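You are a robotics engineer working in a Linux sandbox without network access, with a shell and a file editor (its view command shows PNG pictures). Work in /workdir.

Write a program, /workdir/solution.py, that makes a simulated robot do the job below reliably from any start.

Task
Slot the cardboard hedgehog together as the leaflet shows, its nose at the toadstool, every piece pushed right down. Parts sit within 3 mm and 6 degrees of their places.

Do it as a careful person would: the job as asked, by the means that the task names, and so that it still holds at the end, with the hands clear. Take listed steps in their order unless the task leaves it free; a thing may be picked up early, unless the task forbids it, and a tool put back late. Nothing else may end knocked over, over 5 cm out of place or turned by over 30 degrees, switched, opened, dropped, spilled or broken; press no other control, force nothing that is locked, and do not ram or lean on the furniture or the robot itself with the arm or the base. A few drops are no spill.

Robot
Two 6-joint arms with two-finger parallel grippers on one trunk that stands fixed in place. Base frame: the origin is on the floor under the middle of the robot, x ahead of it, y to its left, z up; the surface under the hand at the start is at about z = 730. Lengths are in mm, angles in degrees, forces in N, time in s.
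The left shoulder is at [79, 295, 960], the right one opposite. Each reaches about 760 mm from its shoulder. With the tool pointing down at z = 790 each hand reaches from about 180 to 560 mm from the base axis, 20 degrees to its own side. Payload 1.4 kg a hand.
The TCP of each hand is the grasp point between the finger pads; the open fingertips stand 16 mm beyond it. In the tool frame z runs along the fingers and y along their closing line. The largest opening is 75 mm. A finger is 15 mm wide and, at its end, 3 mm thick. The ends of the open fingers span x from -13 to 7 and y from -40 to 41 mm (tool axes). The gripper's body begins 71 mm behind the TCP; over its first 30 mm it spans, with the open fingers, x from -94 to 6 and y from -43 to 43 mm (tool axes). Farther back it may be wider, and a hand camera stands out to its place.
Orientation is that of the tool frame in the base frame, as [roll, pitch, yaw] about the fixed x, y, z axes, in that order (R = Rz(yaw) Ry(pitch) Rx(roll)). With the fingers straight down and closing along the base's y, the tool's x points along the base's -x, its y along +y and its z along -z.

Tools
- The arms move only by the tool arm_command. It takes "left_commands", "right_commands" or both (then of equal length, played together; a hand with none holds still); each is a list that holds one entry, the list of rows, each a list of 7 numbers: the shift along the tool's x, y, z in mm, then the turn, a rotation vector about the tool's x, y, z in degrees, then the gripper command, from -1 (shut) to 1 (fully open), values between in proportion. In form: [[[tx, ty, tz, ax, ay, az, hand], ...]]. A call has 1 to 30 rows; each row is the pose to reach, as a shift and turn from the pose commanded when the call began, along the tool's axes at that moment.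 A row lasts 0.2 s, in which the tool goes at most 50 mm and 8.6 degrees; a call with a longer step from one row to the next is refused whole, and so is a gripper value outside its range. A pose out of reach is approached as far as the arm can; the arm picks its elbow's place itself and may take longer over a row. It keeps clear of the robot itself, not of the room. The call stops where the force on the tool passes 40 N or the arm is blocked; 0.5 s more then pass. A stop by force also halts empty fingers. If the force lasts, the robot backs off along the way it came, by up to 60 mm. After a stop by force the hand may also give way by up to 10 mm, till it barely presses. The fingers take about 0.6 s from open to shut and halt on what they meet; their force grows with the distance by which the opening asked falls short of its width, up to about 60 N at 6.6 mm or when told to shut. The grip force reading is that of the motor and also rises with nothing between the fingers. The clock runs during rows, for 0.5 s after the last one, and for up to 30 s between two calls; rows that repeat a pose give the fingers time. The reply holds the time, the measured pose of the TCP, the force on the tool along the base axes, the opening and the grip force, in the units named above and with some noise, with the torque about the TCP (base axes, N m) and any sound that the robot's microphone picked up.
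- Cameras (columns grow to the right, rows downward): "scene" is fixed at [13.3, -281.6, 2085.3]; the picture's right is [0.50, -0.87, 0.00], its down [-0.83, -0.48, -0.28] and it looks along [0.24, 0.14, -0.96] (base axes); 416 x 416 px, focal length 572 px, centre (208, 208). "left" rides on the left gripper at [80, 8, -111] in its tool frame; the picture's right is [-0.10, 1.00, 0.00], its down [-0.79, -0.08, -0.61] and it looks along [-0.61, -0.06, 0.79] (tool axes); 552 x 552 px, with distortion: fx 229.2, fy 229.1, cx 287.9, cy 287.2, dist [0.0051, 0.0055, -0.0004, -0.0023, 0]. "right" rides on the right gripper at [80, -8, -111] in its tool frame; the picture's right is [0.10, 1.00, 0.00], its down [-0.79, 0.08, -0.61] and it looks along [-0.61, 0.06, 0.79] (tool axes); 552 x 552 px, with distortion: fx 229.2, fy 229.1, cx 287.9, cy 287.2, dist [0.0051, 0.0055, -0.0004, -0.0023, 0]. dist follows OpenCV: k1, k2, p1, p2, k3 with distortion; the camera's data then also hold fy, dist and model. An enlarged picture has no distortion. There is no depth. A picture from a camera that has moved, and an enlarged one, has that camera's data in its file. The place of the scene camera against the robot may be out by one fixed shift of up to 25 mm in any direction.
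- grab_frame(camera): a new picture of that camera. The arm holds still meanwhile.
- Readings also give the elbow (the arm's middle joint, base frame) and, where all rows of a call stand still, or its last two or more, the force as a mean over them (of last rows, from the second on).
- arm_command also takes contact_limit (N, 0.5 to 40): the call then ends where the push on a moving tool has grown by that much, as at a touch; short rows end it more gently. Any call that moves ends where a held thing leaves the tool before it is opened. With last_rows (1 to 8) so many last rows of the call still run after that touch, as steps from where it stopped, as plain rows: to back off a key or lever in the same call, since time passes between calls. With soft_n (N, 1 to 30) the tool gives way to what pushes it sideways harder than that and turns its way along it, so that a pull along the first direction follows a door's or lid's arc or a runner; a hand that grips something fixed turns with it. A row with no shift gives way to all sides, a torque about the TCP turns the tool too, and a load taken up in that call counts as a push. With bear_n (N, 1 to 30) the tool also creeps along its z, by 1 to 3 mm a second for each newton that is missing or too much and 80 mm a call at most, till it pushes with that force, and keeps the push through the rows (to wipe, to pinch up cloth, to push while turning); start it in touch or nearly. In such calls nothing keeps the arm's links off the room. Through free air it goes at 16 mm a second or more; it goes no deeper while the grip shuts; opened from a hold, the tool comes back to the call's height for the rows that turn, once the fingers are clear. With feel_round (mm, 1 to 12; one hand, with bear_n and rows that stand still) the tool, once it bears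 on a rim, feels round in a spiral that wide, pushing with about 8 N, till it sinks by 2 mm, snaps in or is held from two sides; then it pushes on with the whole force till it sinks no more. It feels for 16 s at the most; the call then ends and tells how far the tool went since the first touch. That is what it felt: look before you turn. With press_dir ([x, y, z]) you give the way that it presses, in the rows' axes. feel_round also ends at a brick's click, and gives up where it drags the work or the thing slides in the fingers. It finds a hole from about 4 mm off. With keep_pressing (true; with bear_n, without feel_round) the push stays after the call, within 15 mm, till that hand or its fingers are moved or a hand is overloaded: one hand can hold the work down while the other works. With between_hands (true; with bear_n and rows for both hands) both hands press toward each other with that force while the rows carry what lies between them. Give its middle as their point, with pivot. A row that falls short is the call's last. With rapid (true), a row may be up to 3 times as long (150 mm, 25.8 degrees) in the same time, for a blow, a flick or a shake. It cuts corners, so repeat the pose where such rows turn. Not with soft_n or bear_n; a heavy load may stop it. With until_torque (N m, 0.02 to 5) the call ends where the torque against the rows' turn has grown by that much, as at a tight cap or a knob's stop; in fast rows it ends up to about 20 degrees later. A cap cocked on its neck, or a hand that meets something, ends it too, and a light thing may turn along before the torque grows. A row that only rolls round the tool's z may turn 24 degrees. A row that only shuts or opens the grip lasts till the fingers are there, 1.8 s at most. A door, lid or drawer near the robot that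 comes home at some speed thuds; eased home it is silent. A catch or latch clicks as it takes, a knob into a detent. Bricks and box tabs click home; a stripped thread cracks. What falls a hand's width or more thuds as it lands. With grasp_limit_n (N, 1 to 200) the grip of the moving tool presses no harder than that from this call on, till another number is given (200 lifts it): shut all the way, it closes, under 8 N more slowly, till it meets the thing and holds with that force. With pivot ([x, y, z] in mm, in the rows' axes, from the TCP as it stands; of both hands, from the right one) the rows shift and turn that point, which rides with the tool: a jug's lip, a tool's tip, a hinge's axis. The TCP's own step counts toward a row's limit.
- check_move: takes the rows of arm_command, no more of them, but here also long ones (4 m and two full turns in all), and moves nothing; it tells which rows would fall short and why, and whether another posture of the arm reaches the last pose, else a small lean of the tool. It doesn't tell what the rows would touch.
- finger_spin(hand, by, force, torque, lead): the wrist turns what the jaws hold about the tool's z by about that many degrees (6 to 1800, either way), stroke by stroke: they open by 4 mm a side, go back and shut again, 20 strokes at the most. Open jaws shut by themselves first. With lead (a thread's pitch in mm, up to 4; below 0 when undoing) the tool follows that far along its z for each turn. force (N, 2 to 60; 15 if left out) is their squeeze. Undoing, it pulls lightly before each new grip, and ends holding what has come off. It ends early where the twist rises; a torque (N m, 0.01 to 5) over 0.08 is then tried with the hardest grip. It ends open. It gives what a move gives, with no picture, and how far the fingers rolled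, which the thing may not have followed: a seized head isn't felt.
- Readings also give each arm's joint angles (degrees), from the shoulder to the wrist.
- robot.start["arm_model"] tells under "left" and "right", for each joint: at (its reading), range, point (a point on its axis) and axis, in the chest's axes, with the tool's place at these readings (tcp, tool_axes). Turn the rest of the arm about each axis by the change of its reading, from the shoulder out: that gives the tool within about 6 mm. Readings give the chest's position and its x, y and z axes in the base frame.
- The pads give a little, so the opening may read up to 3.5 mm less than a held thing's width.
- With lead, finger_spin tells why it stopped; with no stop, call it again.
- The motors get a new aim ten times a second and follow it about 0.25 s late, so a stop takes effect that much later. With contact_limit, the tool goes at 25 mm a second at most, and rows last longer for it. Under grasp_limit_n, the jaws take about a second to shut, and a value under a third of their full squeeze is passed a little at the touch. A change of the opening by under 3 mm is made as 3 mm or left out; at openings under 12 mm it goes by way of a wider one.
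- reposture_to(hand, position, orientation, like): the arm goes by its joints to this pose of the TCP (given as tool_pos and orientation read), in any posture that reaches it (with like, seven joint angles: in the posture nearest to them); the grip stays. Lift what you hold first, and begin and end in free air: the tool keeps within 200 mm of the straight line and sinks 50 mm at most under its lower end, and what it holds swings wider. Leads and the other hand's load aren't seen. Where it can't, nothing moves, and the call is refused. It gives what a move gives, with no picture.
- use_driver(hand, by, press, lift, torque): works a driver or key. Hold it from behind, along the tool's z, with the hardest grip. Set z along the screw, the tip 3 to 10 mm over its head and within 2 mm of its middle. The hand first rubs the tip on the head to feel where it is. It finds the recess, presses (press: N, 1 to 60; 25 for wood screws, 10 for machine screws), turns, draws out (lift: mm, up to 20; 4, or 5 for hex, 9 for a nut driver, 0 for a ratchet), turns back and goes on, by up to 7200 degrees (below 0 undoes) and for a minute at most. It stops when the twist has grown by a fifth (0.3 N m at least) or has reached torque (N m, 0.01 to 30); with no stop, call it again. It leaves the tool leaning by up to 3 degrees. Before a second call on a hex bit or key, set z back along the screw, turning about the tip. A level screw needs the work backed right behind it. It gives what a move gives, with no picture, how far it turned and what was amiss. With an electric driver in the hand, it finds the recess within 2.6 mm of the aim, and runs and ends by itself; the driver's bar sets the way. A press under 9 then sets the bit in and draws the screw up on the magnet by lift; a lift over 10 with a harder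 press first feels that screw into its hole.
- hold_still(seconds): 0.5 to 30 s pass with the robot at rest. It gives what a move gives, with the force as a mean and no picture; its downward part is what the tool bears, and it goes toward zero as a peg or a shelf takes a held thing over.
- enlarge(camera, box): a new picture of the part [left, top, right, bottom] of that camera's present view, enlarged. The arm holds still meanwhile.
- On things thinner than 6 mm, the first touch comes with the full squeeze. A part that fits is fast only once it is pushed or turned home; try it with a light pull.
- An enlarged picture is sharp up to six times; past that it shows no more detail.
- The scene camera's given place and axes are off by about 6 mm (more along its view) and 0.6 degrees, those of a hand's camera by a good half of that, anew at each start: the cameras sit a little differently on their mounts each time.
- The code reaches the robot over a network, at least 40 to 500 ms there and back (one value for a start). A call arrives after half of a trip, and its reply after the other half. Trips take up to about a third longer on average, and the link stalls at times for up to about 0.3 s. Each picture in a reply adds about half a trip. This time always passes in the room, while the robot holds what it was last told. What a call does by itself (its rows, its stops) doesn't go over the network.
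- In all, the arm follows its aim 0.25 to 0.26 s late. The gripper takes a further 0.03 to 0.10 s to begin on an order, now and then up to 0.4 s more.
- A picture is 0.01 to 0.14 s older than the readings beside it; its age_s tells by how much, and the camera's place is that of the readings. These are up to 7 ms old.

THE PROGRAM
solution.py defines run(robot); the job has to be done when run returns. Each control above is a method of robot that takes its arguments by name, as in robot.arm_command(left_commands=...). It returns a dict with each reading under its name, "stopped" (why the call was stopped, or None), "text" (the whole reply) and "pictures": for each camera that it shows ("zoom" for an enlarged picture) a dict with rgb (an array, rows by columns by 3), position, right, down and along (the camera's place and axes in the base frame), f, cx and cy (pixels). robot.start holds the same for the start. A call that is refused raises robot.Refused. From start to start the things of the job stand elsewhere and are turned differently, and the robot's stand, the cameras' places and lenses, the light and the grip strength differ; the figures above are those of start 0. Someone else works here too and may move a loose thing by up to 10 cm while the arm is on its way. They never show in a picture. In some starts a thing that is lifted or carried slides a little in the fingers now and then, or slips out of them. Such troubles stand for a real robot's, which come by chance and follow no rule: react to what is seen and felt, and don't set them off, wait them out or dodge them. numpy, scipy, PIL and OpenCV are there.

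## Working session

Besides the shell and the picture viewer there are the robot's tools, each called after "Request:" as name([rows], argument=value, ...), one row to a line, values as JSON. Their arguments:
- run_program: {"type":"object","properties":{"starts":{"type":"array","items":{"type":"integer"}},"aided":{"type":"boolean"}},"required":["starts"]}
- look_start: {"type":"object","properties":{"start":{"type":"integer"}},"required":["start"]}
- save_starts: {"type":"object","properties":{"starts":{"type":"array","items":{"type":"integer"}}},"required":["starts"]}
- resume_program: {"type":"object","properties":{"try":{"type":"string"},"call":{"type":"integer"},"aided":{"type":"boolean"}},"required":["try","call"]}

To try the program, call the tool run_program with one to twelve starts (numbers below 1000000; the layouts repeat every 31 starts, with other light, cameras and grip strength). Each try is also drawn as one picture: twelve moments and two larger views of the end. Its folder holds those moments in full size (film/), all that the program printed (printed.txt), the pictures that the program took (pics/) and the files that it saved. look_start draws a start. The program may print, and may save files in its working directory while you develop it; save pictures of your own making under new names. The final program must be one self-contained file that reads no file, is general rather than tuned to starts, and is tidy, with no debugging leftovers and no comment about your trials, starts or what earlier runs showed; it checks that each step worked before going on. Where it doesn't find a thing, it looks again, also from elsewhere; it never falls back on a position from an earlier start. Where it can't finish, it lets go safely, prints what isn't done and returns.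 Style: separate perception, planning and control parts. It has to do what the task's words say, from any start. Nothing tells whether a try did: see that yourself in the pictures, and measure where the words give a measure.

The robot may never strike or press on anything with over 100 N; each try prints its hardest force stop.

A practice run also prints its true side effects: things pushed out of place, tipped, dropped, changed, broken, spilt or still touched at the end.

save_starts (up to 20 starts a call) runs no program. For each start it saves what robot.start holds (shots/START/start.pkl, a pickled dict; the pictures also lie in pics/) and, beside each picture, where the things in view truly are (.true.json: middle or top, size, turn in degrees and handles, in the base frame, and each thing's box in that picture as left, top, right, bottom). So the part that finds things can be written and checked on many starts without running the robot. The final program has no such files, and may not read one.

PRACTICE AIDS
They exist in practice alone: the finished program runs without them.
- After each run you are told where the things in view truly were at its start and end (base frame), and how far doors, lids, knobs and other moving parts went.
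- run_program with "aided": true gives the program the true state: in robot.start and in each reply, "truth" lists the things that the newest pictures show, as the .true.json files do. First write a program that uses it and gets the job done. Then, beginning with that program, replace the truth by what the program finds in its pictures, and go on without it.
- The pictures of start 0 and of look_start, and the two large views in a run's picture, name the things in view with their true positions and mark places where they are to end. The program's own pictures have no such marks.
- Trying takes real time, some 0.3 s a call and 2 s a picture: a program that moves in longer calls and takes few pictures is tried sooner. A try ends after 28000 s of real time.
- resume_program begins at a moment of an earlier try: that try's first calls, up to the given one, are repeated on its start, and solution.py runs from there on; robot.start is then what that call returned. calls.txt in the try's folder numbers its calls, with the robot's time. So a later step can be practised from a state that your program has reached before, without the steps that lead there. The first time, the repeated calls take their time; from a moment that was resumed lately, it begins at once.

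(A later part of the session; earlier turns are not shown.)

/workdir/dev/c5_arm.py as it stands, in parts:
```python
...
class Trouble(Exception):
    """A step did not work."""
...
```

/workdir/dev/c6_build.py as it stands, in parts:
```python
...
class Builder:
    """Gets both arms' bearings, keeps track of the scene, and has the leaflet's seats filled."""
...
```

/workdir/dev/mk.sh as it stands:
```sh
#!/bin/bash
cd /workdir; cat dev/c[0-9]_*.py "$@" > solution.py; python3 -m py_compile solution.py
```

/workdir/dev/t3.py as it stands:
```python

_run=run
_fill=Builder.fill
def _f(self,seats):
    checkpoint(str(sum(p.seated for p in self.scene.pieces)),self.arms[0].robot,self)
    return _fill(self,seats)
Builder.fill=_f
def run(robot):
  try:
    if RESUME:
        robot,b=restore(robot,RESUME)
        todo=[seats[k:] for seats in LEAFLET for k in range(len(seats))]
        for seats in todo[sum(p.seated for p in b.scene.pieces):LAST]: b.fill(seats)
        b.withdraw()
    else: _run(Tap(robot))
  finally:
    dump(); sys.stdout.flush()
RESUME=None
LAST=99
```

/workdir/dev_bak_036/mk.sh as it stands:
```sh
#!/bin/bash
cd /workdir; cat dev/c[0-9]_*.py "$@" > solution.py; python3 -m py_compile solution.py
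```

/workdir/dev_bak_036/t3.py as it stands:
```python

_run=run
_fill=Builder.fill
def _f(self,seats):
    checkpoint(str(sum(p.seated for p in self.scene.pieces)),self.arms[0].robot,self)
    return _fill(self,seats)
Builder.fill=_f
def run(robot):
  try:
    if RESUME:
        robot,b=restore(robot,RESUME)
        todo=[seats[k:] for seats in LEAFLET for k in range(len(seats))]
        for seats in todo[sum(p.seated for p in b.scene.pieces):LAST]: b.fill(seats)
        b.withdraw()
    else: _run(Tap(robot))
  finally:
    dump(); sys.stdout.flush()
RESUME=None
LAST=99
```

Request:
run_program(starts=[639127,954397,793305,673180,10106,809038])

```text
start 639127: the program ran to its end; ended at 110 s after 60 calls; force stops 1, the hardest at 43 N; side effects: hog legs is still touched; picture: runs/037_start639127/film.png
truly, at the start (base frame, mm): leg arch middle [450.0, 210.0, 778.0], turned -90.0 degrees; leg arch middle [450.0, -410.0, 778.0], turned -90.0 degrees; hedgehog flank middle [300.0, -93.0, 773.0], turned -90.0 degrees; hedgehog flank middle [245.0, -93.0, 773.0], turned -90.0 degrees; yellow spiny rib middle [450.0, 120.0, 777.0], turned -90.0 degrees; orange spiny rib middle [450.0, 75.0, 781.0], turned -90.0 degrees; red spiny rib middle [285.0, 165.0, 785.0], turned -90.0 degrees; brown spiny rib middle [285.0, 75.0, 788.0], turned -90.0 degrees; brown spiny rib middle [285.0, -365.0, 788.0], turned -90.0 degrees; red spiny rib middle [285.0, -275.0, 785.0], turned -90.0 degrees; orange spiny rib middle [450.0, -320.0, 781.0], turned -90.0 degrees; yellow spiny rib middle [285.0, -320.0, 777.0], turned -90.0 degrees; ear piece middle [450.0, 165.0, 775.0], turned -90.0 degrees; nose piece middle [450.0, -275.0, 767.0], turned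 -90.0 degrees; card apple middle [285.0, -410.0, 783.0], turned 0.0 degrees; card toadstool middle [285.0, 210.0, 776.0], turned 0.0 degrees
truly, at the end (base frame, mm): leg arch middle [350.0, 322.0, 932.0], turned -82.0 degrees; leg arch middle [450.0, -410.0, 778.0], turned -90.0 degrees; hedgehog flank middle [300.0, -93.0, 773.0], turned -90.0 degrees; hedgehog flank middle [245.0, -93.0, 773.0], turned -90.0 degrees; yellow spiny rib middle [450.0, 120.0, 777.0], turned -90.0 degrees; orange spiny rib middle [452.0, 75.0, 781.0], turned -90.0 degrees; red spiny rib middle [285.0, 165.0, 785.0], turned -90.0 degrees; brown spiny rib middle [285.0, 75.0, 788.0], turned -90.0 degrees; brown spiny rib middle [285.0, -365.0, 788.0], turned -90.0 degrees; red spiny rib middle [285.0, -275.0, 785.0], turned -90.0 degrees; orange spiny rib middle [450.0, -320.0, 781.0], turned -90.0 degrees; yellow spiny rib middle [285.0, -320.0, 777.0], turned -90.0 degrees; ear piece middle [450.0, 165.0, 775.0], turned -90.0 degrees; nose piece middle [450.0, -275.0, 767.0], turned -90.0 degrees; card apple middle [285.0, -410.0, 783.0], turned 0.0 degrees; meadow plinth middle [425.0, -100.0, 759.0], turned -90.0 degrees
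Stopped, because the left arm was held up (stopped in row 9 (left hand): the force on the tool passed its limit at 43 N (the readings are from after the stop); the commanded pose is now the measured one).
Not fitted: leg arch, leg arch, flank, flank

start 954397: the program ran to its end; ended at 112 s after 62 calls; force stops 1, the hardest at 40 N; side effects: hog legs is still touched; picture: runs/037_start954397/film.png
truly, at the start (base frame, mm): leg arch middle [450.0, 210.0, 778.0], turned -90.0 degrees; leg arch middle [450.0, -410.0, 778.0], turned -90.0 degrees; hedgehog flank middle [300.0, -93.0, 773.0], turned -90.0 degrees; hedgehog flank middle [245.0, -93.0, 773.0], turned -90.0 degrees; yellow spiny rib middle [450.0, 120.0, 777.0], turned -90.0 degrees; orange spiny rib middle [450.0, 75.0, 781.0], turned -90.0 degrees; red spiny rib middle [285.0, 165.0, 785.0], turned -90.0 degrees; brown spiny rib middle [285.0, 75.0, 788.0], turned -90.0 degrees; brown spiny rib middle [285.0, -365.0, 788.0], turned -90.0 degrees; red spiny rib middle [285.0, -275.0, 785.0], turned -90.0 degrees; orange spiny rib middle [450.0, -320.0, 781.0], turned -90.0 degrees; yellow spiny rib middle [285.0, -320.0, 777.0], turned -90.0 degrees; ear piece middle [450.0, 165.0, 775.0], turned -90.0 degrees; nose piece middle [450.0, -275.0, 767.0], turned -90.0 degrees; card apple middle [285.0, -410.0, 783.0], turned 0.0 degrees; card toadstool middle [285.0, 210.0, 776.0], turned 0.0 degrees
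truly, at the end (base frame, mm): leg arch middle [344.0, 321.0, 944.0], turned -83.0 degrees; leg arch middle [450.0, -410.0, 778.0], turned -90.0 degrees; hedgehog flank middle [300.0, -93.0, 773.0], turned -90.0 degrees; hedgehog flank middle [245.0, -93.0, 773.0], turned -90.0 degrees; yellow spiny rib middle [450.0, 120.0, 777.0], turned -90.0 degrees; orange spiny rib middle [458.0, 75.0, 781.0], turned -91.0 degrees; red spiny rib middle [285.0, 165.0, 785.0], turned -90.0 degrees; brown spiny rib middle [285.0, 75.0, 788.0], turned -90.0 degrees; brown spiny rib middle [285.0, -365.0, 788.0], turned -90.0 degrees; red spiny rib middle [285.0, -275.0, 785.0], turned -90.0 degrees; orange spiny rib middle [450.0, -320.0, 781.0], turned -90.0 degrees; yellow spiny rib middle [285.0, -320.0, 777.0], turned -90.0 degrees; ear piece middle [450.0, 165.0, 775.0], turned -90.0 degrees; nose piece middle [450.0, -275.0, 767.0], turned -90.0 degrees; card apple middle [285.0, -410.0, 783.0], turned 0.0 degrees; card toadstool middle [285.0, 210.0, 776.0], turned 0.0 degrees
Stopped, because the left arm was held up (stopped in row 9 (left hand): the force on the tool passed its limit at 40 N (the readings are from after the stop); the commanded pose is now the measured one).
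Not fitted: leg arch, leg arch, flank, flank

start 793305: the program ran to its end; ended at 118 s after 61 calls; force stops 1, the hardest at 40 N; side effects: hog legs is still touched; picture: runs/037_start793305/film.png
truly, at the start (base frame, mm): leg arch middle [450.0, 210.0, 778.0], turned -90.0 degrees; leg arch middle [450.0, -410.0, 778.0], turned -90.0 degrees; hedgehog flank middle [300.0, -93.0, 773.0], turned -90.0 degrees; hedgehog flank middle [245.0, -93.0, 773.0], turned -90.0 degrees; yellow spiny rib middle [450.0, 120.0, 777.0], turned -90.0 degrees; orange spiny rib middle [450.0, 75.0, 781.0], turned -90.0 degrees; red spiny rib middle [285.0, 165.0, 785.0], turned -90.0 degrees; brown spiny rib middle [285.0, 75.0, 788.0], turned -90.0 degrees; brown spiny rib middle [285.0, -365.0, 788.0], turned -90.0 degrees; red spiny rib middle [285.0, -275.0, 785.0], turned -90.0 degrees; orange spiny rib middle [450.0, -320.0, 781.0], turned -90.0 degrees; yellow spiny rib middle [285.0, -320.0, 777.0], turned -90.0 degrees; ear piece middle [450.0, 165.0, 775.0], turned -90.0 degrees; nose piece middle [450.0, -275.0, 767.0], turned -90.0 degrees; card apple middle [285.0, -410.0, 783.0], turned 0.0 degrees; card toadstool middle [285.0, 210.0, 776.0], turned 0.0 degrees
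truly, at the end (base frame, mm): leg arch middle [348.0, 320.0, 942.0], turned -78.0 degrees; leg arch middle [450.0, -410.0, 778.0], turned -90.0 degrees; hedgehog flank middle [300.0, -93.0, 773.0], turned -90.0 degrees; hedgehog flank middle [245.0, -93.0, 773.0], turned -90.0 degrees; yellow spiny rib middle [450.0, 119.0, 777.0], turned -90.0 degrees; orange spiny rib middle [450.0, 75.0, 781.0], turned -90.0 degrees; red spiny rib middle [285.0, 165.0, 785.0], turned -90.0 degrees; brown spiny rib middle [285.0, 75.0, 788.0], turned -90.0 degrees; brown spiny rib middle [285.0, -365.0, 788.0], turned -90.0 degrees; red spiny rib middle [285.0, -275.0, 785.0], turned -90.0 degrees; orange spiny rib middle [450.0, -320.0, 781.0], turned -90.0 degrees; yellow spiny rib middle [285.0, -320.0, 777.0], turned -90.0 degrees; ear piece middle [450.0, 165.0, 775.0], turned -90.0 degrees; nose piece middle [450.0, -275.0, 767.0], turned -90.0 degrees; card apple middle [285.0, -410.0, 783.0], turned 0.0 degrees; card toadstool middle [285.0, 210.0, 776.0], turned 0.0 degrees
Stopped, because the left arm was held up (stopped in row 6 (left hand): the force on the tool passed its limit at 40 N (the readings are from after the stop); the commanded pose is now the measured one).
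Not fitted: leg arch, leg arch, flank, flank

start 673180: the program ran to its end; ended at 125 s after 61 calls; force stops 0; side effects: hog legs is still touched; picture: runs/037_start673180/film.png
truly, at the start (base frame, mm): leg arch middle [450.0, 210.0, 778.0], turned -90.0 degrees; leg arch middle [450.0, -410.0, 778.0], turned -90.0 degrees; hedgehog flank middle [300.0, -93.0, 773.0], turned -90.0 degrees; hedgehog flank middle [245.0, -93.0, 773.0], turned -90.0 degrees; yellow spiny rib middle [450.0, 120.0, 777.0], turned -90.0 degrees; orange spiny rib middle [450.0, 75.0, 781.0], turned -90.0 degrees; red spiny rib middle [285.0, 165.0, 785.0], turned -90.0 degrees; brown spiny rib middle [285.0, 75.0, 788.0], turned -90.0 degrees; brown spiny rib middle [285.0, -365.0, 788.0], turned -90.0 degrees; red spiny rib middle [285.0, -275.0, 785.0], turned -90.0 degrees; orange spiny rib middle [450.0, -320.0, 781.0], turned -90.0 degrees; yellow spiny rib middle [285.0, -320.0, 777.0], turned -90.0 degrees; ear piece middle [450.0, 165.0, 775.0], turned -90.0 degrees; nose piece middle [450.0, -275.0, 767.0], turned -90.0 degrees; card apple middle [285.0, -410.0, 783.0], turned 0.0 degrees; card toadstool middle [285.0, 210.0, 776.0], turned 0.0 degrees
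truly, at the end (base frame, mm): leg arch middle [345.0, 313.0, 915.0], turned -79.0 degrees; leg arch middle [450.0, -406.0, 778.0], turned -90.0 degrees; hedgehog flank middle [298.0, -90.0, 773.0], turned -89.0 degrees; hedgehog flank middle [243.0, -91.0, 773.0], turned -90.0 degrees; yellow spiny rib middle [339.0, 316.0, 877.0], turned -78.0 degrees; orange spiny rib middle [450.0, 79.0, 781.0], turned -90.0 degrees; red spiny rib middle [281.0, 168.0, 785.0], turned -90.0 degrees; brown spiny rib middle [282.0, 78.0, 788.0], turned -89.0 degrees; brown spiny rib middle [285.0, -362.0, 788.0], turned -89.0 degrees; red spiny rib middle [284.0, -272.0, 785.0], turned -89.0 degrees; orange spiny rib middle [450.0, -316.0, 781.0], turned -90.0 degrees; yellow spiny rib middle [285.0, -317.0, 777.0], turned -89.0 degrees; ear piece middle [445.0, 169.0, 775.0], turned -90.0 degrees; nose piece middle [449.0, -271.0, 767.0], turned -89.0 degrees; card apple middle [286.0, -407.0, 783.0], turned 1.0 degrees; card toadstool middle [280.0, 213.0, 776.0], turned 1.0 degrees
Stopped, because the left arm was held up (it lags behind its aim).
Not fitted: leg arch, leg arch, flank, flank

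start 10106: the program ran to its end; ended at 114 s after 60 calls; force stops 1, the hardest at 42 N; side effects: hog legs is still touched; picture: runs/037_start10106/film.png
truly, at the start (base frame, mm): leg arch middle [450.0, 210.0, 778.0], turned -90.0 degrees; leg arch middle [450.0, -410.0, 778.0], turned -90.0 degrees; hedgehog flank middle [300.0, -93.0, 773.0], turned -90.0 degrees; hedgehog flank middle [245.0, -93.0, 773.0], turned -90.0 degrees; yellow spiny rib middle [450.0, 120.0, 777.0], turned -90.0 degrees; orange spiny rib middle [450.0, 75.0, 781.0], turned -90.0 degrees; red spiny rib middle [285.0, 165.0, 785.0], turned -90.0 degrees; brown spiny rib middle [285.0, 75.0, 788.0], turned -90.0 degrees; brown spiny rib middle [285.0, -365.0, 788.0], turned -90.0 degrees; red spiny rib middle [285.0, -275.0, 785.0], turned -90.0 degrees; orange spiny rib middle [450.0, -320.0, 781.0], turned -90.0 degrees; yellow spiny rib middle [285.0, -320.0, 777.0], turned -90.0 degrees; ear piece middle [450.0, 165.0, 775.0], turned -90.0 degrees; nose piece middle [450.0, -275.0, 767.0], turned -90.0 degrees; card apple middle [285.0, -410.0, 783.0], turned 0.0 degrees; card toadstool middle [285.0, 210.0, 776.0], turned 0.0 degrees
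truly, at the end (base frame, mm): leg arch middle [349.0, 320.0, 939.0], turned -83.0 degrees; leg arch middle [450.0, -410.0, 778.0], turned -90.0 degrees; hedgehog flank middle [300.0, -93.0, 773.0], turned -90.0 degrees; hedgehog flank middle [245.0, -93.0, 773.0], turned -90.0 degrees; yellow spiny rib middle [450.0, 119.0, 777.0], turned -90.0 degrees; orange spiny rib middle [451.0, 75.0, 781.0], turned -90.0 degrees; red spiny rib middle [285.0, 165.0, 785.0], turned -90.0 degrees; brown spiny rib middle [285.0, 74.0, 788.0], turned -90.0 degrees; brown spiny rib middle [285.0, -365.0, 788.0], turned -90.0 degrees; red spiny rib middle [285.0, -275.0, 785.0], turned -90.0 degrees; orange spiny rib middle [450.0, -320.0, 781.0], turned -90.0 degrees; yellow spiny rib middle [285.0, -320.0, 777.0], turned -90.0 degrees; ear piece middle [450.0, 165.0, 775.0], turned -90.0 degrees; nose piece middle [450.0, -275.0, 767.0], turned -90.0 degrees; card apple middle [285.0, -410.0, 783.0], turned 0.0 degrees; card toadstool middle [285.0, 210.0, 776.0], turned 0.0 degrees
Stopped, because the left arm was held up (stopped in row 10 (left hand): the force on the tool passed its limit at 42 N (the readings are from after the stop); the commanded pose is now the measured one).
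Not fitted: leg arch, leg arch, flank, flank

start 809038: the program ran to its end; ended at 115 s after 59 calls; force stops 1, the hardest at 40 N; side effects: hog legs is still touched; picture: runs/037_start809038/film.png
truly, at the start (base frame, mm): leg arch middle [450.0, 210.0, 778.0], turned -90.0 degrees; leg arch middle [450.0, -410.0, 778.0], turned -90.0 degrees; hedgehog flank middle [300.0, -93.0, 773.0], turned -90.0 degrees; hedgehog flank middle [245.0, -93.0, 773.0], turned -90.0 degrees; yellow spiny rib middle [450.0, 120.0, 777.0], turned -90.0 degrees; orange spiny rib middle [450.0, 75.0, 781.0], turned -90.0 degrees; red spiny rib middle [285.0, 165.0, 785.0], turned -90.0 degrees; brown spiny rib middle [285.0, 75.0, 788.0], turned -90.0 degrees; brown spiny rib middle [285.0, -365.0, 788.0], turned -90.0 degrees; red spiny rib middle [285.0, -275.0, 785.0], turned -90.0 degrees; orange spiny rib middle [450.0, -320.0, 781.0], turned -90.0 degrees; yellow spiny rib middle [285.0, -320.0, 777.0], turned -90.0 degrees; ear piece middle [450.0, 165.0, 775.0], turned -90.0 degrees; nose piece middle [450.0, -275.0, 767.0], turned -90.0 degrees; card apple middle [285.0, -410.0, 783.0], turned 0.0 degrees; card toadstool middle [285.0, 210.0, 776.0], turned 0.0 degrees
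truly, at the end (base frame, mm): leg arch middle [344.0, 323.0, 946.0], turned -83.0 degrees; leg arch middle [450.0, -410.0, 778.0], turned -90.0 degrees; hedgehog flank middle [300.0, -93.0, 773.0], turned -90.0 degrees; hedgehog flank middle [245.0, -93.0, 773.0], turned -90.0 degrees; yellow spiny rib middle [450.0, 120.0, 777.0], turned -90.0 degrees; orange spiny rib middle [460.0, 74.0, 781.0], turned -91.0 degrees; red spiny rib middle [285.0, 165.0, 785.0], turned -90.0 degrees; brown spiny rib middle [285.0, 75.0, 788.0], turned -90.0 degrees; brown spiny rib middle [285.0, -365.0, 788.0], turned -90.0 degrees; red spiny rib middle [285.0, -275.0, 785.0], turned -90.0 degrees; orange spiny rib middle [450.0, -320.0, 781.0], turned -90.0 degrees; yellow spiny rib middle [285.0, -320.0, 777.0], turned -90.0 degrees; ear piece middle [450.0, 165.0, 775.0], turned -90.0 degrees; nose piece middle [450.0, -275.0, 767.0], turned -90.0 degrees; card apple middle [285.0, -410.0, 783.0], turned 0.0 degrees; meadow plinth middle [425.0, -100.0, 759.0], turned -90.0 degrees
Stopped, because the left arm was held up (stopped in row 10 (left hand): the force on the tool passed its limit at 40 N (the readings are from after the stop); the commanded pose is now the measured one).
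Not fitted: leg arch, leg arch, flank, flank
```

```bash
cd /workdir; grep -v "^ *J\| look " runs/037_start954397/log.txt | cut -c1-250 | tail -22; tail -12 runs/037_start954397/log.txt | cut -c1-200
cat > dev/t4.py <<'E'
_f2=Builder.fill
def _g(self,seats):
    if sum(p.seated for p in self.scene.pieces)>=STOP_AT: raise Trouble('test over')
    return _f2(self,seats)
Builder.fill=_g
STOP_AT=4
E
dev/mk.sh dev/h.py dev/t3.py dev/t4.py
```

```text
search left 20 40 ((287), (0), (0.9925373134328358), (1.0)) [ 32.1 106.5  -1.7   0.3   1.8   2.1] [36. 38. 49. 81. 98. 35.]
search right 20 40 ((283), (0), (0.9626865671641791), (1.0)) [-15.4  -1.5  -0.5   2.   -1.9  -2.7] [25. 13. 85. 69. 96. 26.]
survey 10 4 [('leg arch', [26, -310, 180]), ('flank', [-125, 0, 90]), ('flank', [-180, 0, 90]), ('leg arch', [26, 310, 180])]
fingers [-4.23 -2.87 -3.98  0.5  -0.02  0.12] 0.8546511627906976
fingers [-4.36 -4.82 -0.85  0.32 -0.11 -0.14] 0.9651162790697675
CK 0 call 46
===== leg arch left 21.5 [-3.  0. 39.] [-0.5   0.   -0.87]
post right [-66. -86. 224.] [ 0.34  0.59 -0.74] [ 10. -12. 122.  41.  60. -42.]
measure leg arch [ 0.4  0.6 -0.2  0.  -0.1  0. ] [0.78] [([0.0, -2.0, 0.0], [0.0])]
took [-0.4  0.1 -1.6  0.1  0.1 -0.2] 4.2 [0.6, 0.4, 1.2]
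STOPPED None [  4.5   0.4  -1.2 -11.6 -14.2   5.9]
MISHAP the left arm was held up (it lags behind its aim)
STOPPED stopped in row 9 (left hand): the force on the tool passed its limit at 40 N (the readings are from after the stop); the commanded pose is now the measured one [-10.9  -9.4   6.5   7.7   4.8 -17.3]
     J l 8 [ 16.   22.5 123.2   3.   98.8  11.6] [-0.4 -0.1  0.   0.3 -0.2 -0. ] [1. 0. 1.]
left look [ 0.2  0.7 -0.4 -0.2 -0.1  0.1] doubt 3.2 0.8 0 189 1.0 0.78 [10.2  0.3 -0. ]
took [-0.4  0.1 -1.6  0.1  0.1 -0.2] 4.2 [0.6, 0.4, 1.2]
     J l 9 [ 15.9  17.7 120.2  11.2  98.7  11.5] [-0.3 -0.5 -0.  -0.1 -0.2 -0. ] [ 0. -0. -1.]
     J l 15 [ 45.   44.   77.5  48.3 127.6  37.6] [  4.5   0.4  -1.2 -11.6 -14.2   5.9] [ 1. 15.  6.]
STOPPED None [  4.5   0.4  -1.2 -11.6 -14.2   5.9]
MISHAP the left arm was held up (it lags behind its aim)
     J r 16 [  4.9  -0.  105.2  59.9  89.7  -0.1] [-0.   0.3 -0.3  0.1  0.4  0.4] [-2.  0. -0.]
     J l 10 [ 26.6  27.4 114.4   1.7  93.9  28.9] [-10.9  -9.4   6.5   7.7   4.8 -17.3] [1. 0. 1.]
STOPPED stopped in row 9 (left hand): the force on the tool passed its limit at 40 N (the readings are from after the stop); the commanded pose is now the measured one [-10.9  -9.4   6.5   7.7   4.8 -
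     J l 17 [ -5.1   0.4 106.6  58.   89.   -0.3] [-0.2 -0.7 -1.6  2.1  0.7  0.2] [ 2.  0. -1.]
     J l 3 [ -5.2   0.3 106.6  57.9  89.   -0.3] [-0.1 -0.6 -1.7  2.1  0.7  0.2] [0. 0. 0.]
```

Request:
run_program(starts=[639127,954397,793305,673180,10106,809038])

```text
start 639127: the program ran to its end; ended at 946 s after 643 calls; force stops 0; side effects: none; picture: runs/038_start639127/film.png
truly, at the start (base frame, mm): leg arch middle [450.0, 210.0, 778.0], turned -90.0 degrees; leg arch middle [450.0, -410.0, 778.0], turned -90.0 degrees; hedgehog flank middle [300.0, -93.0, 773.0], turned -90.0 degrees; hedgehog flank middle [245.0, -93.0, 773.0], turned -90.0 degrees; yellow spiny rib middle [450.0, 120.0, 777.0], turned -90.0 degrees; orange spiny rib middle [450.0, 75.0, 781.0], turned -90.0 degrees; red spiny rib middle [285.0, 165.0, 785.0], turned -90.0 degrees; brown spiny rib middle [285.0, 75.0, 788.0], turned -90.0 degrees; brown spiny rib middle [285.0, -365.0, 788.0], turned -90.0 degrees; red spiny rib middle [285.0, -275.0, 785.0], turned -90.0 degrees; orange spiny rib middle [450.0, -320.0, 781.0], turned -90.0 degrees; yellow spiny rib middle [285.0, -320.0, 777.0], turned -90.0 degrees; ear piece middle [450.0, 165.0, 775.0], turned -90.0 degrees; nose piece middle [450.0, -275.0, 767.0], turned -90.0 degrees; card apple middle [285.0, -410.0, 783.0], turned 0.0 degrees; card toadstool middle [285.0, 210.0, 776.0], turned 0.0 degrees
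truly, at the end (base frame, mm): leg arch middle [425.0, -53.0, 785.0], turned -90.0 degrees; leg arch middle [425.0, -169.0, 785.0], turned -90.0 degrees; hedgehog flank middle [300.0, -93.0, 773.0], turned -90.0 degrees; hedgehog flank middle [226.0, -86.0, 762.0], turned -90.0 degrees; yellow spiny rib middle [450.0, 120.0, 777.0], turned -90.0 degrees; orange spiny rib middle [450.0, 75.0, 781.0], turned -90.0 degrees; red spiny rib middle [285.0, 165.0, 785.0], turned -90.0 degrees; brown spiny rib middle [285.0, 75.0, 788.0], turned -90.0 degrees; brown spiny rib middle [285.0, -365.0, 788.0], turned -90.0 degrees; red spiny rib middle [285.0, -275.0, 785.0], turned -90.0 degrees; orange spiny rib middle [450.0, -320.0, 781.0], turned -90.0 degrees; yellow spiny rib middle [285.0, -320.0, 777.0], turned -90.0 degrees; ear piece middle [450.0, 165.0, 775.0], turned -90.0 degrees; nose piece middle [450.0, -275.0, 767.0], turned -90.0 degrees; card apple middle [285.0, -410.0, 783.0], turned 0.0 degrees; meadow plinth middle [425.0, -100.0, 759.0], turned -90.0 degrees
Trying again, because the flank won't go in.
Trying again, because the flank won't go in.
Trying again, because the flank won't go in.
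Stopped, because the flank isn't seen where it stood.
Not fitted: flank, flank, brown rib, brown rib, red rib, red rib, orange rib, orange rib, yellow rib, yellow rib, nose, ears, toadstool, apple

start 954397: the program ran to its end; ended at 927 s after 615 calls; force stops 0; side effects: none; picture: runs/038_start954397/film.png
truly, at the start (base frame, mm): leg arch middle [450.0, 210.0, 778.0], turned -90.0 degrees; leg arch middle [450.0, -410.0, 778.0], turned -90.0 degrees; hedgehog flank middle [300.0, -93.0, 773.0], turned -90.0 degrees; hedgehog flank middle [245.0, -93.0, 773.0], turned -90.0 degrees; yellow spiny rib middle [450.0, 120.0, 777.0], turned -90.0 degrees; orange spiny rib middle [450.0, 75.0, 781.0], turned -90.0 degrees; red spiny rib middle [285.0, 165.0, 785.0], turned -90.0 degrees; brown spiny rib middle [285.0, 75.0, 788.0], turned -90.0 degrees; brown spiny rib middle [285.0, -365.0, 788.0], turned -90.0 degrees; red spiny rib middle [285.0, -275.0, 785.0], turned -90.0 degrees; orange spiny rib middle [450.0, -320.0, 781.0], turned -90.0 degrees; yellow spiny rib middle [285.0, -320.0, 777.0], turned -90.0 degrees; ear piece middle [450.0, 165.0, 775.0], turned -90.0 degrees; nose piece middle [450.0, -275.0, 767.0], turned -90.0 degrees; card apple middle [285.0, -410.0, 783.0], turned 0.0 degrees; card toadstool middle [285.0, 210.0, 776.0], turned 0.0 degrees
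truly, at the end (base frame, mm): leg arch middle [425.0, -54.0, 785.0], turned -90.0 degrees; leg arch middle [425.0, -169.0, 785.0], turned -90.0 degrees; hedgehog flank middle [300.0, -88.0, 773.0], turned -90.0 degrees; hedgehog flank middle [245.0, -79.0, 773.0], turned -90.0 degrees; yellow spiny rib middle [450.0, 120.0, 777.0], turned -90.0 degrees; orange spiny rib middle [450.0, 75.0, 781.0], turned -90.0 degrees; red spiny rib middle [285.0, 165.0, 785.0], turned -90.0 degrees; brown spiny rib middle [285.0, 75.0, 788.0], turned -90.0 degrees; brown spiny rib middle [285.0, -365.0, 788.0], turned -90.0 degrees; red spiny rib middle [285.0, -275.0, 785.0], turned -90.0 degrees; orange spiny rib middle [450.0, -320.0, 781.0], turned -90.0 degrees; yellow spiny rib middle [285.0, -320.0, 777.0], turned -90.0 degrees; ear piece middle [450.0, 165.0, 775.0], turned -90.0 degrees; nose piece middle [450.0, -275.0, 767.0], turned -90.0 degrees; card apple middle [285.0, -410.0, 783.0], turned 0.0 degrees; card toadstool middle [285.0, 210.0, 776.0], turned 0.0 degrees
Trying again, because the flank won't go in.
Trying again, because the flank won't go in.
Trying again, because the flank won't go in.
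Stopped, because the flank won't go in.
Not fitted: flank, flank, brown rib, brown rib, red rib, red rib, orange rib, orange rib, yellow rib, yellow rib, nose, ears, toadstool, apple

start 793305: the program ran to its end; ended at 282 s after 171 calls; force stops 0; side effects: none; picture: runs/038_start793305/film.png
truly, at the start (base frame, mm): leg arch middle [450.0, 210.0, 778.0], turned -90.0 degrees; leg arch middle [450.0, -410.0, 778.0], turned -90.0 degrees; hedgehog flank middle [300.0, -93.0, 773.0], turned -90.0 degrees; hedgehog flank middle [245.0, -93.0, 773.0], turned -90.0 degrees; yellow spiny rib middle [450.0, 120.0, 777.0], turned -90.0 degrees; orange spiny rib middle [450.0, 75.0, 781.0], turned -90.0 degrees; red spiny rib middle [285.0, 165.0, 785.0], turned -90.0 degrees; brown spiny rib middle [285.0, 75.0, 788.0], turned -90.0 degrees; brown spiny rib middle [285.0, -365.0, 788.0], turned -90.0 degrees; red spiny rib middle [285.0, -275.0, 785.0], turned -90.0 degrees; orange spiny rib middle [450.0, -320.0, 781.0], turned -90.0 degrees; yellow spiny rib middle [285.0, -320.0, 777.0], turned -90.0 degrees; ear piece middle [450.0, 165.0, 775.0], turned -90.0 degrees; nose piece middle [450.0, -275.0, 767.0], turned -90.0 degrees; card apple middle [285.0, -410.0, 783.0], turned 0.0 degrees; card toadstool middle [285.0, 210.0, 776.0], turned 0.0 degrees
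truly, at the end (base frame, mm): leg arch middle [425.0, -54.0, 785.0], turned -90.0 degrees; leg arch middle [425.0, -169.0, 785.0], turned -90.0 degrees; hedgehog flank middle [414.0, -92.0, 813.0], turned -90.0 degrees; hedgehog flank middle [436.0, -92.0, 813.0], turned -90.0 degrees; yellow spiny rib middle [450.0, 120.0, 777.0], turned -90.0 degrees; orange spiny rib middle [450.0, 75.0, 781.0], turned -90.0 degrees; red spiny rib middle [285.0, 165.0, 785.0], turned -90.0 degrees; brown spiny rib middle [285.0, 75.0, 788.0], turned -90.0 degrees; brown spiny rib middle [285.0, -365.0, 788.0], turned -90.0 degrees; red spiny rib middle [285.0, -275.0, 785.0], turned -90.0 degrees; orange spiny rib middle [450.0, -320.0, 781.0], turned -90.0 degrees; yellow spiny rib middle [285.0, -320.0, 777.0], turned -90.0 degrees; ear piece middle [450.0, 165.0, 775.0], turned -90.0 degrees; nose piece middle [450.0, -275.0, 767.0], turned -90.0 degrees; card apple middle [285.0, -410.0, 783.0], turned 0.0 degrees; card toadstool middle [285.0, 210.0, 776.0], turned 0.0 degrees
Stopped, because test over.
Not fitted: brown rib, brown rib, red rib, red rib, orange rib, orange rib, yellow rib, yellow rib, nose, ears, toadstool, apple

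start 673180: the program ran to its end; ended at 299 s after 171 calls; force stops 0; side effects: none; picture: runs/038_start673180/film.png
truly, at the start (base frame, mm): leg arch middle [450.0, 210.0, 778.0], turned -90.0 degrees; leg arch middle [450.0, -410.0, 778.0], turned -90.0 degrees; hedgehog flank middle [300.0, -93.0, 773.0], turned -90.0 degrees; hedgehog flank middle [245.0, -93.0, 773.0], turned -90.0 degrees; yellow spiny rib middle [450.0, 120.0, 777.0], turned -90.0 degrees; orange spiny rib middle [450.0, 75.0, 781.0], turned -90.0 degrees; red spiny rib middle [285.0, 165.0, 785.0], turned -90.0 degrees; brown spiny rib middle [285.0, 75.0, 788.0], turned -90.0 degrees; brown spiny rib middle [285.0, -365.0, 788.0], turned -90.0 degrees; red spiny rib middle [285.0, -275.0, 785.0], turned -90.0 degrees; orange spiny rib middle [450.0, -320.0, 781.0], turned -90.0 degrees; yellow spiny rib middle [285.0, -320.0, 777.0], turned -90.0 degrees; ear piece middle [450.0, 165.0, 775.0], turned -90.0 degrees; nose piece middle [450.0, -275.0, 767.0], turned -90.0 degrees; card apple middle [285.0, -410.0, 783.0], turned 0.0 degrees; card toadstool middle [285.0, 210.0, 776.0], turned 0.0 degrees
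truly, at the end (base frame, mm): leg arch middle [425.0, -53.0, 785.0], turned -90.0 degrees; leg arch middle [425.0, -169.0, 786.0], turned -90.0 degrees; hedgehog flank middle [413.0, -92.0, 813.0], turned -90.0 degrees; hedgehog flank middle [435.0, -93.0, 813.0], turned -90.0 degrees; yellow spiny rib middle [450.0, 120.0, 777.0], turned -90.0 degrees; orange spiny rib middle [450.0, 75.0, 781.0], turned -90.0 degrees; red spiny rib middle [285.0, 165.0, 785.0], turned -90.0 degrees; brown spiny rib middle [285.0, 75.0, 788.0], turned -90.0 degrees; brown spiny rib middle [285.0, -365.0, 788.0], turned -90.0 degrees; red spiny rib middle [285.0, -275.0, 785.0], turned -90.0 degrees; orange spiny rib middle [450.0, -320.0, 781.0], turned -90.0 degrees; yellow spiny rib middle [285.0, -320.0, 777.0], turned -90.0 degrees; ear piece middle [450.0, 165.0, 775.0], turned -90.0 degrees; nose piece middle [450.0, -275.0, 767.0], turned -90.0 degrees; card apple middle [285.0, -410.0, 783.0], turned 0.0 degrees; card toadstool middle [285.0, 210.0, 776.0], turned 0.0 degrees
Stopped, because test over.
Not fitted: brown rib, brown rib, red rib, red rib, orange rib, orange rib, yellow rib, yellow rib, nose, ears, toadstool, apple

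start 10106: the program ran to its end; ended at 295 s after 179 calls; force stops 0; side effects: none; picture: runs/038_start10106/film.png
truly, at the start (base frame, mm): leg arch middle [450.0, 210.0, 778.0], turned -90.0 degrees; leg arch middle [450.0, -410.0, 778.0], turned -90.0 degrees; hedgehog flank middle [300.0, -93.0, 773.0], turned -90.0 degrees; hedgehog flank middle [245.0, -93.0, 773.0], turned -90.0 degrees; yellow spiny rib middle [450.0, 120.0, 777.0], turned -90.0 degrees; orange spiny rib middle [450.0, 75.0, 781.0], turned -90.0 degrees; red spiny rib middle [285.0, 165.0, 785.0], turned -90.0 degrees; brown spiny rib middle [285.0, 75.0, 788.0], turned -90.0 degrees; brown spiny rib middle [285.0, -365.0, 788.0], turned -90.0 degrees; red spiny rib middle [285.0, -275.0, 785.0], turned -90.0 degrees; orange spiny rib middle [450.0, -320.0, 781.0], turned -90.0 degrees; yellow spiny rib middle [285.0, -320.0, 777.0], turned -90.0 degrees; ear piece middle [450.0, 165.0, 775.0], turned -90.0 degrees; nose piece middle [450.0, -275.0, 767.0], turned -90.0 degrees; card apple middle [285.0, -410.0, 783.0], turned 0.0 degrees; card toadstool middle [285.0, 210.0, 776.0], turned 0.0 degrees
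truly, at the end (base frame, mm): leg arch middle [425.0, -54.0, 785.0], turned -90.0 degrees; leg arch middle [425.0, -169.0, 785.0], turned -90.0 degrees; hedgehog flank middle [414.0, -93.0, 813.0], turned -89.0 degrees; hedgehog flank middle [436.0, -93.0, 813.0], turned -90.0 degrees; yellow spiny rib middle [450.0, 120.0, 777.0], turned -90.0 degrees; orange spiny rib middle [450.0, 75.0, 781.0], turned -90.0 degrees; red spiny rib middle [285.0, 165.0, 785.0], turned -90.0 degrees; brown spiny rib middle [285.0, 75.0, 788.0], turned -90.0 degrees; brown spiny rib middle [285.0, -365.0, 788.0], turned -90.0 degrees; red spiny rib middle [285.0, -275.0, 785.0], turned -90.0 degrees; orange spiny rib middle [450.0, -320.0, 781.0], turned -90.0 degrees; yellow spiny rib middle [285.0, -320.0, 777.0], turned -90.0 degrees; ear piece middle [450.0, 165.0, 775.0], turned -90.0 degrees; nose piece middle [450.0, -275.0, 767.0], turned -90.0 degrees; card apple middle [285.0, -410.0, 783.0], turned 0.0 degrees; card toadstool middle [285.0, 210.0, 776.0], turned 0.0 degrees
Stopped, because test over.
Not fitted: brown rib, brown rib, red rib, red rib, orange rib, orange rib, yellow rib, yellow rib, nose, ears, toadstool, apple

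start 809038: the program ran to its end; ended at 303 s after 189 calls; force stops 0; side effects: none; picture: runs/038_start809038/film.png
truly, at the start (base frame, mm): leg arch middle [450.0, 210.0, 778.0], turned -90.0 degrees; leg arch middle [450.0, -410.0, 778.0], turned -90.0 degrees; hedgehog flank middle [300.0, -93.0, 773.0], turned -90.0 degrees; hedgehog flank middle [245.0, -93.0, 773.0], turned -90.0 degrees; yellow spiny rib middle [450.0, 120.0, 777.0], turned -90.0 degrees; orange spiny rib middle [450.0, 75.0, 781.0], turned -90.0 degrees; red spiny rib middle [285.0, 165.0, 785.0], turned -90.0 degrees; brown spiny rib middle [285.0, 75.0, 788.0], turned -90.0 degrees; brown spiny rib middle [285.0, -365.0, 788.0], turned -90.0 degrees; red spiny rib middle [285.0, -275.0, 785.0], turned -90.0 degrees; orange spiny rib middle [450.0, -320.0, 781.0], turned -90.0 degrees; yellow spiny rib middle [285.0, -320.0, 777.0], turned -90.0 degrees; ear piece middle [450.0, 165.0, 775.0], turned -90.0 degrees; nose piece middle [450.0, -275.0, 767.0], turned -90.0 degrees; card apple middle [285.0, -410.0, 783.0], turned 0.0 degrees; card toadstool middle [285.0, 210.0, 776.0], turned 0.0 degrees
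truly, at the end (base frame, mm): leg arch middle [425.0, -53.0, 785.0], turned -90.0 degrees; leg arch middle [425.0, -169.0, 785.0], turned -90.0 degrees; hedgehog flank middle [414.0, -93.0, 813.0], turned -90.0 degrees; hedgehog flank middle [436.0, -93.0, 813.0], turned -90.0 degrees; yellow spiny rib middle [450.0, 120.0, 777.0], turned -90.0 degrees; orange spiny rib middle [450.0, 75.0, 781.0], turned -90.0 degrees; red spiny rib middle [285.0, 165.0, 785.0], turned -90.0 degrees; brown spiny rib middle [285.0, 75.0, 788.0], turned -90.0 degrees; brown spiny rib middle [285.0, -365.0, 788.0], turned -90.0 degrees; red spiny rib middle [285.0, -275.0, 785.0], turned -90.0 degrees; orange spiny rib middle [450.0, -320.0, 781.0], turned -90.0 degrees; yellow spiny rib middle [285.0, -320.0, 777.0], turned -90.0 degrees; ear piece middle [450.0, 165.0, 775.0], turned -90.0 degrees; nose piece middle [450.0, -275.0, 767.0], turned -90.0 degrees; card apple middle [285.0, -410.0, 783.0], turned 0.0 degrees; meadow plinth middle [425.0, -100.0, 759.0], turned -90.0 degrees
Stopped, because test over.
Not fitted: brown rib, brown rib, red rib, red rib, orange rib, orange rib, yellow rib, yellow rib, nose, ears, toadstool, apple
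```

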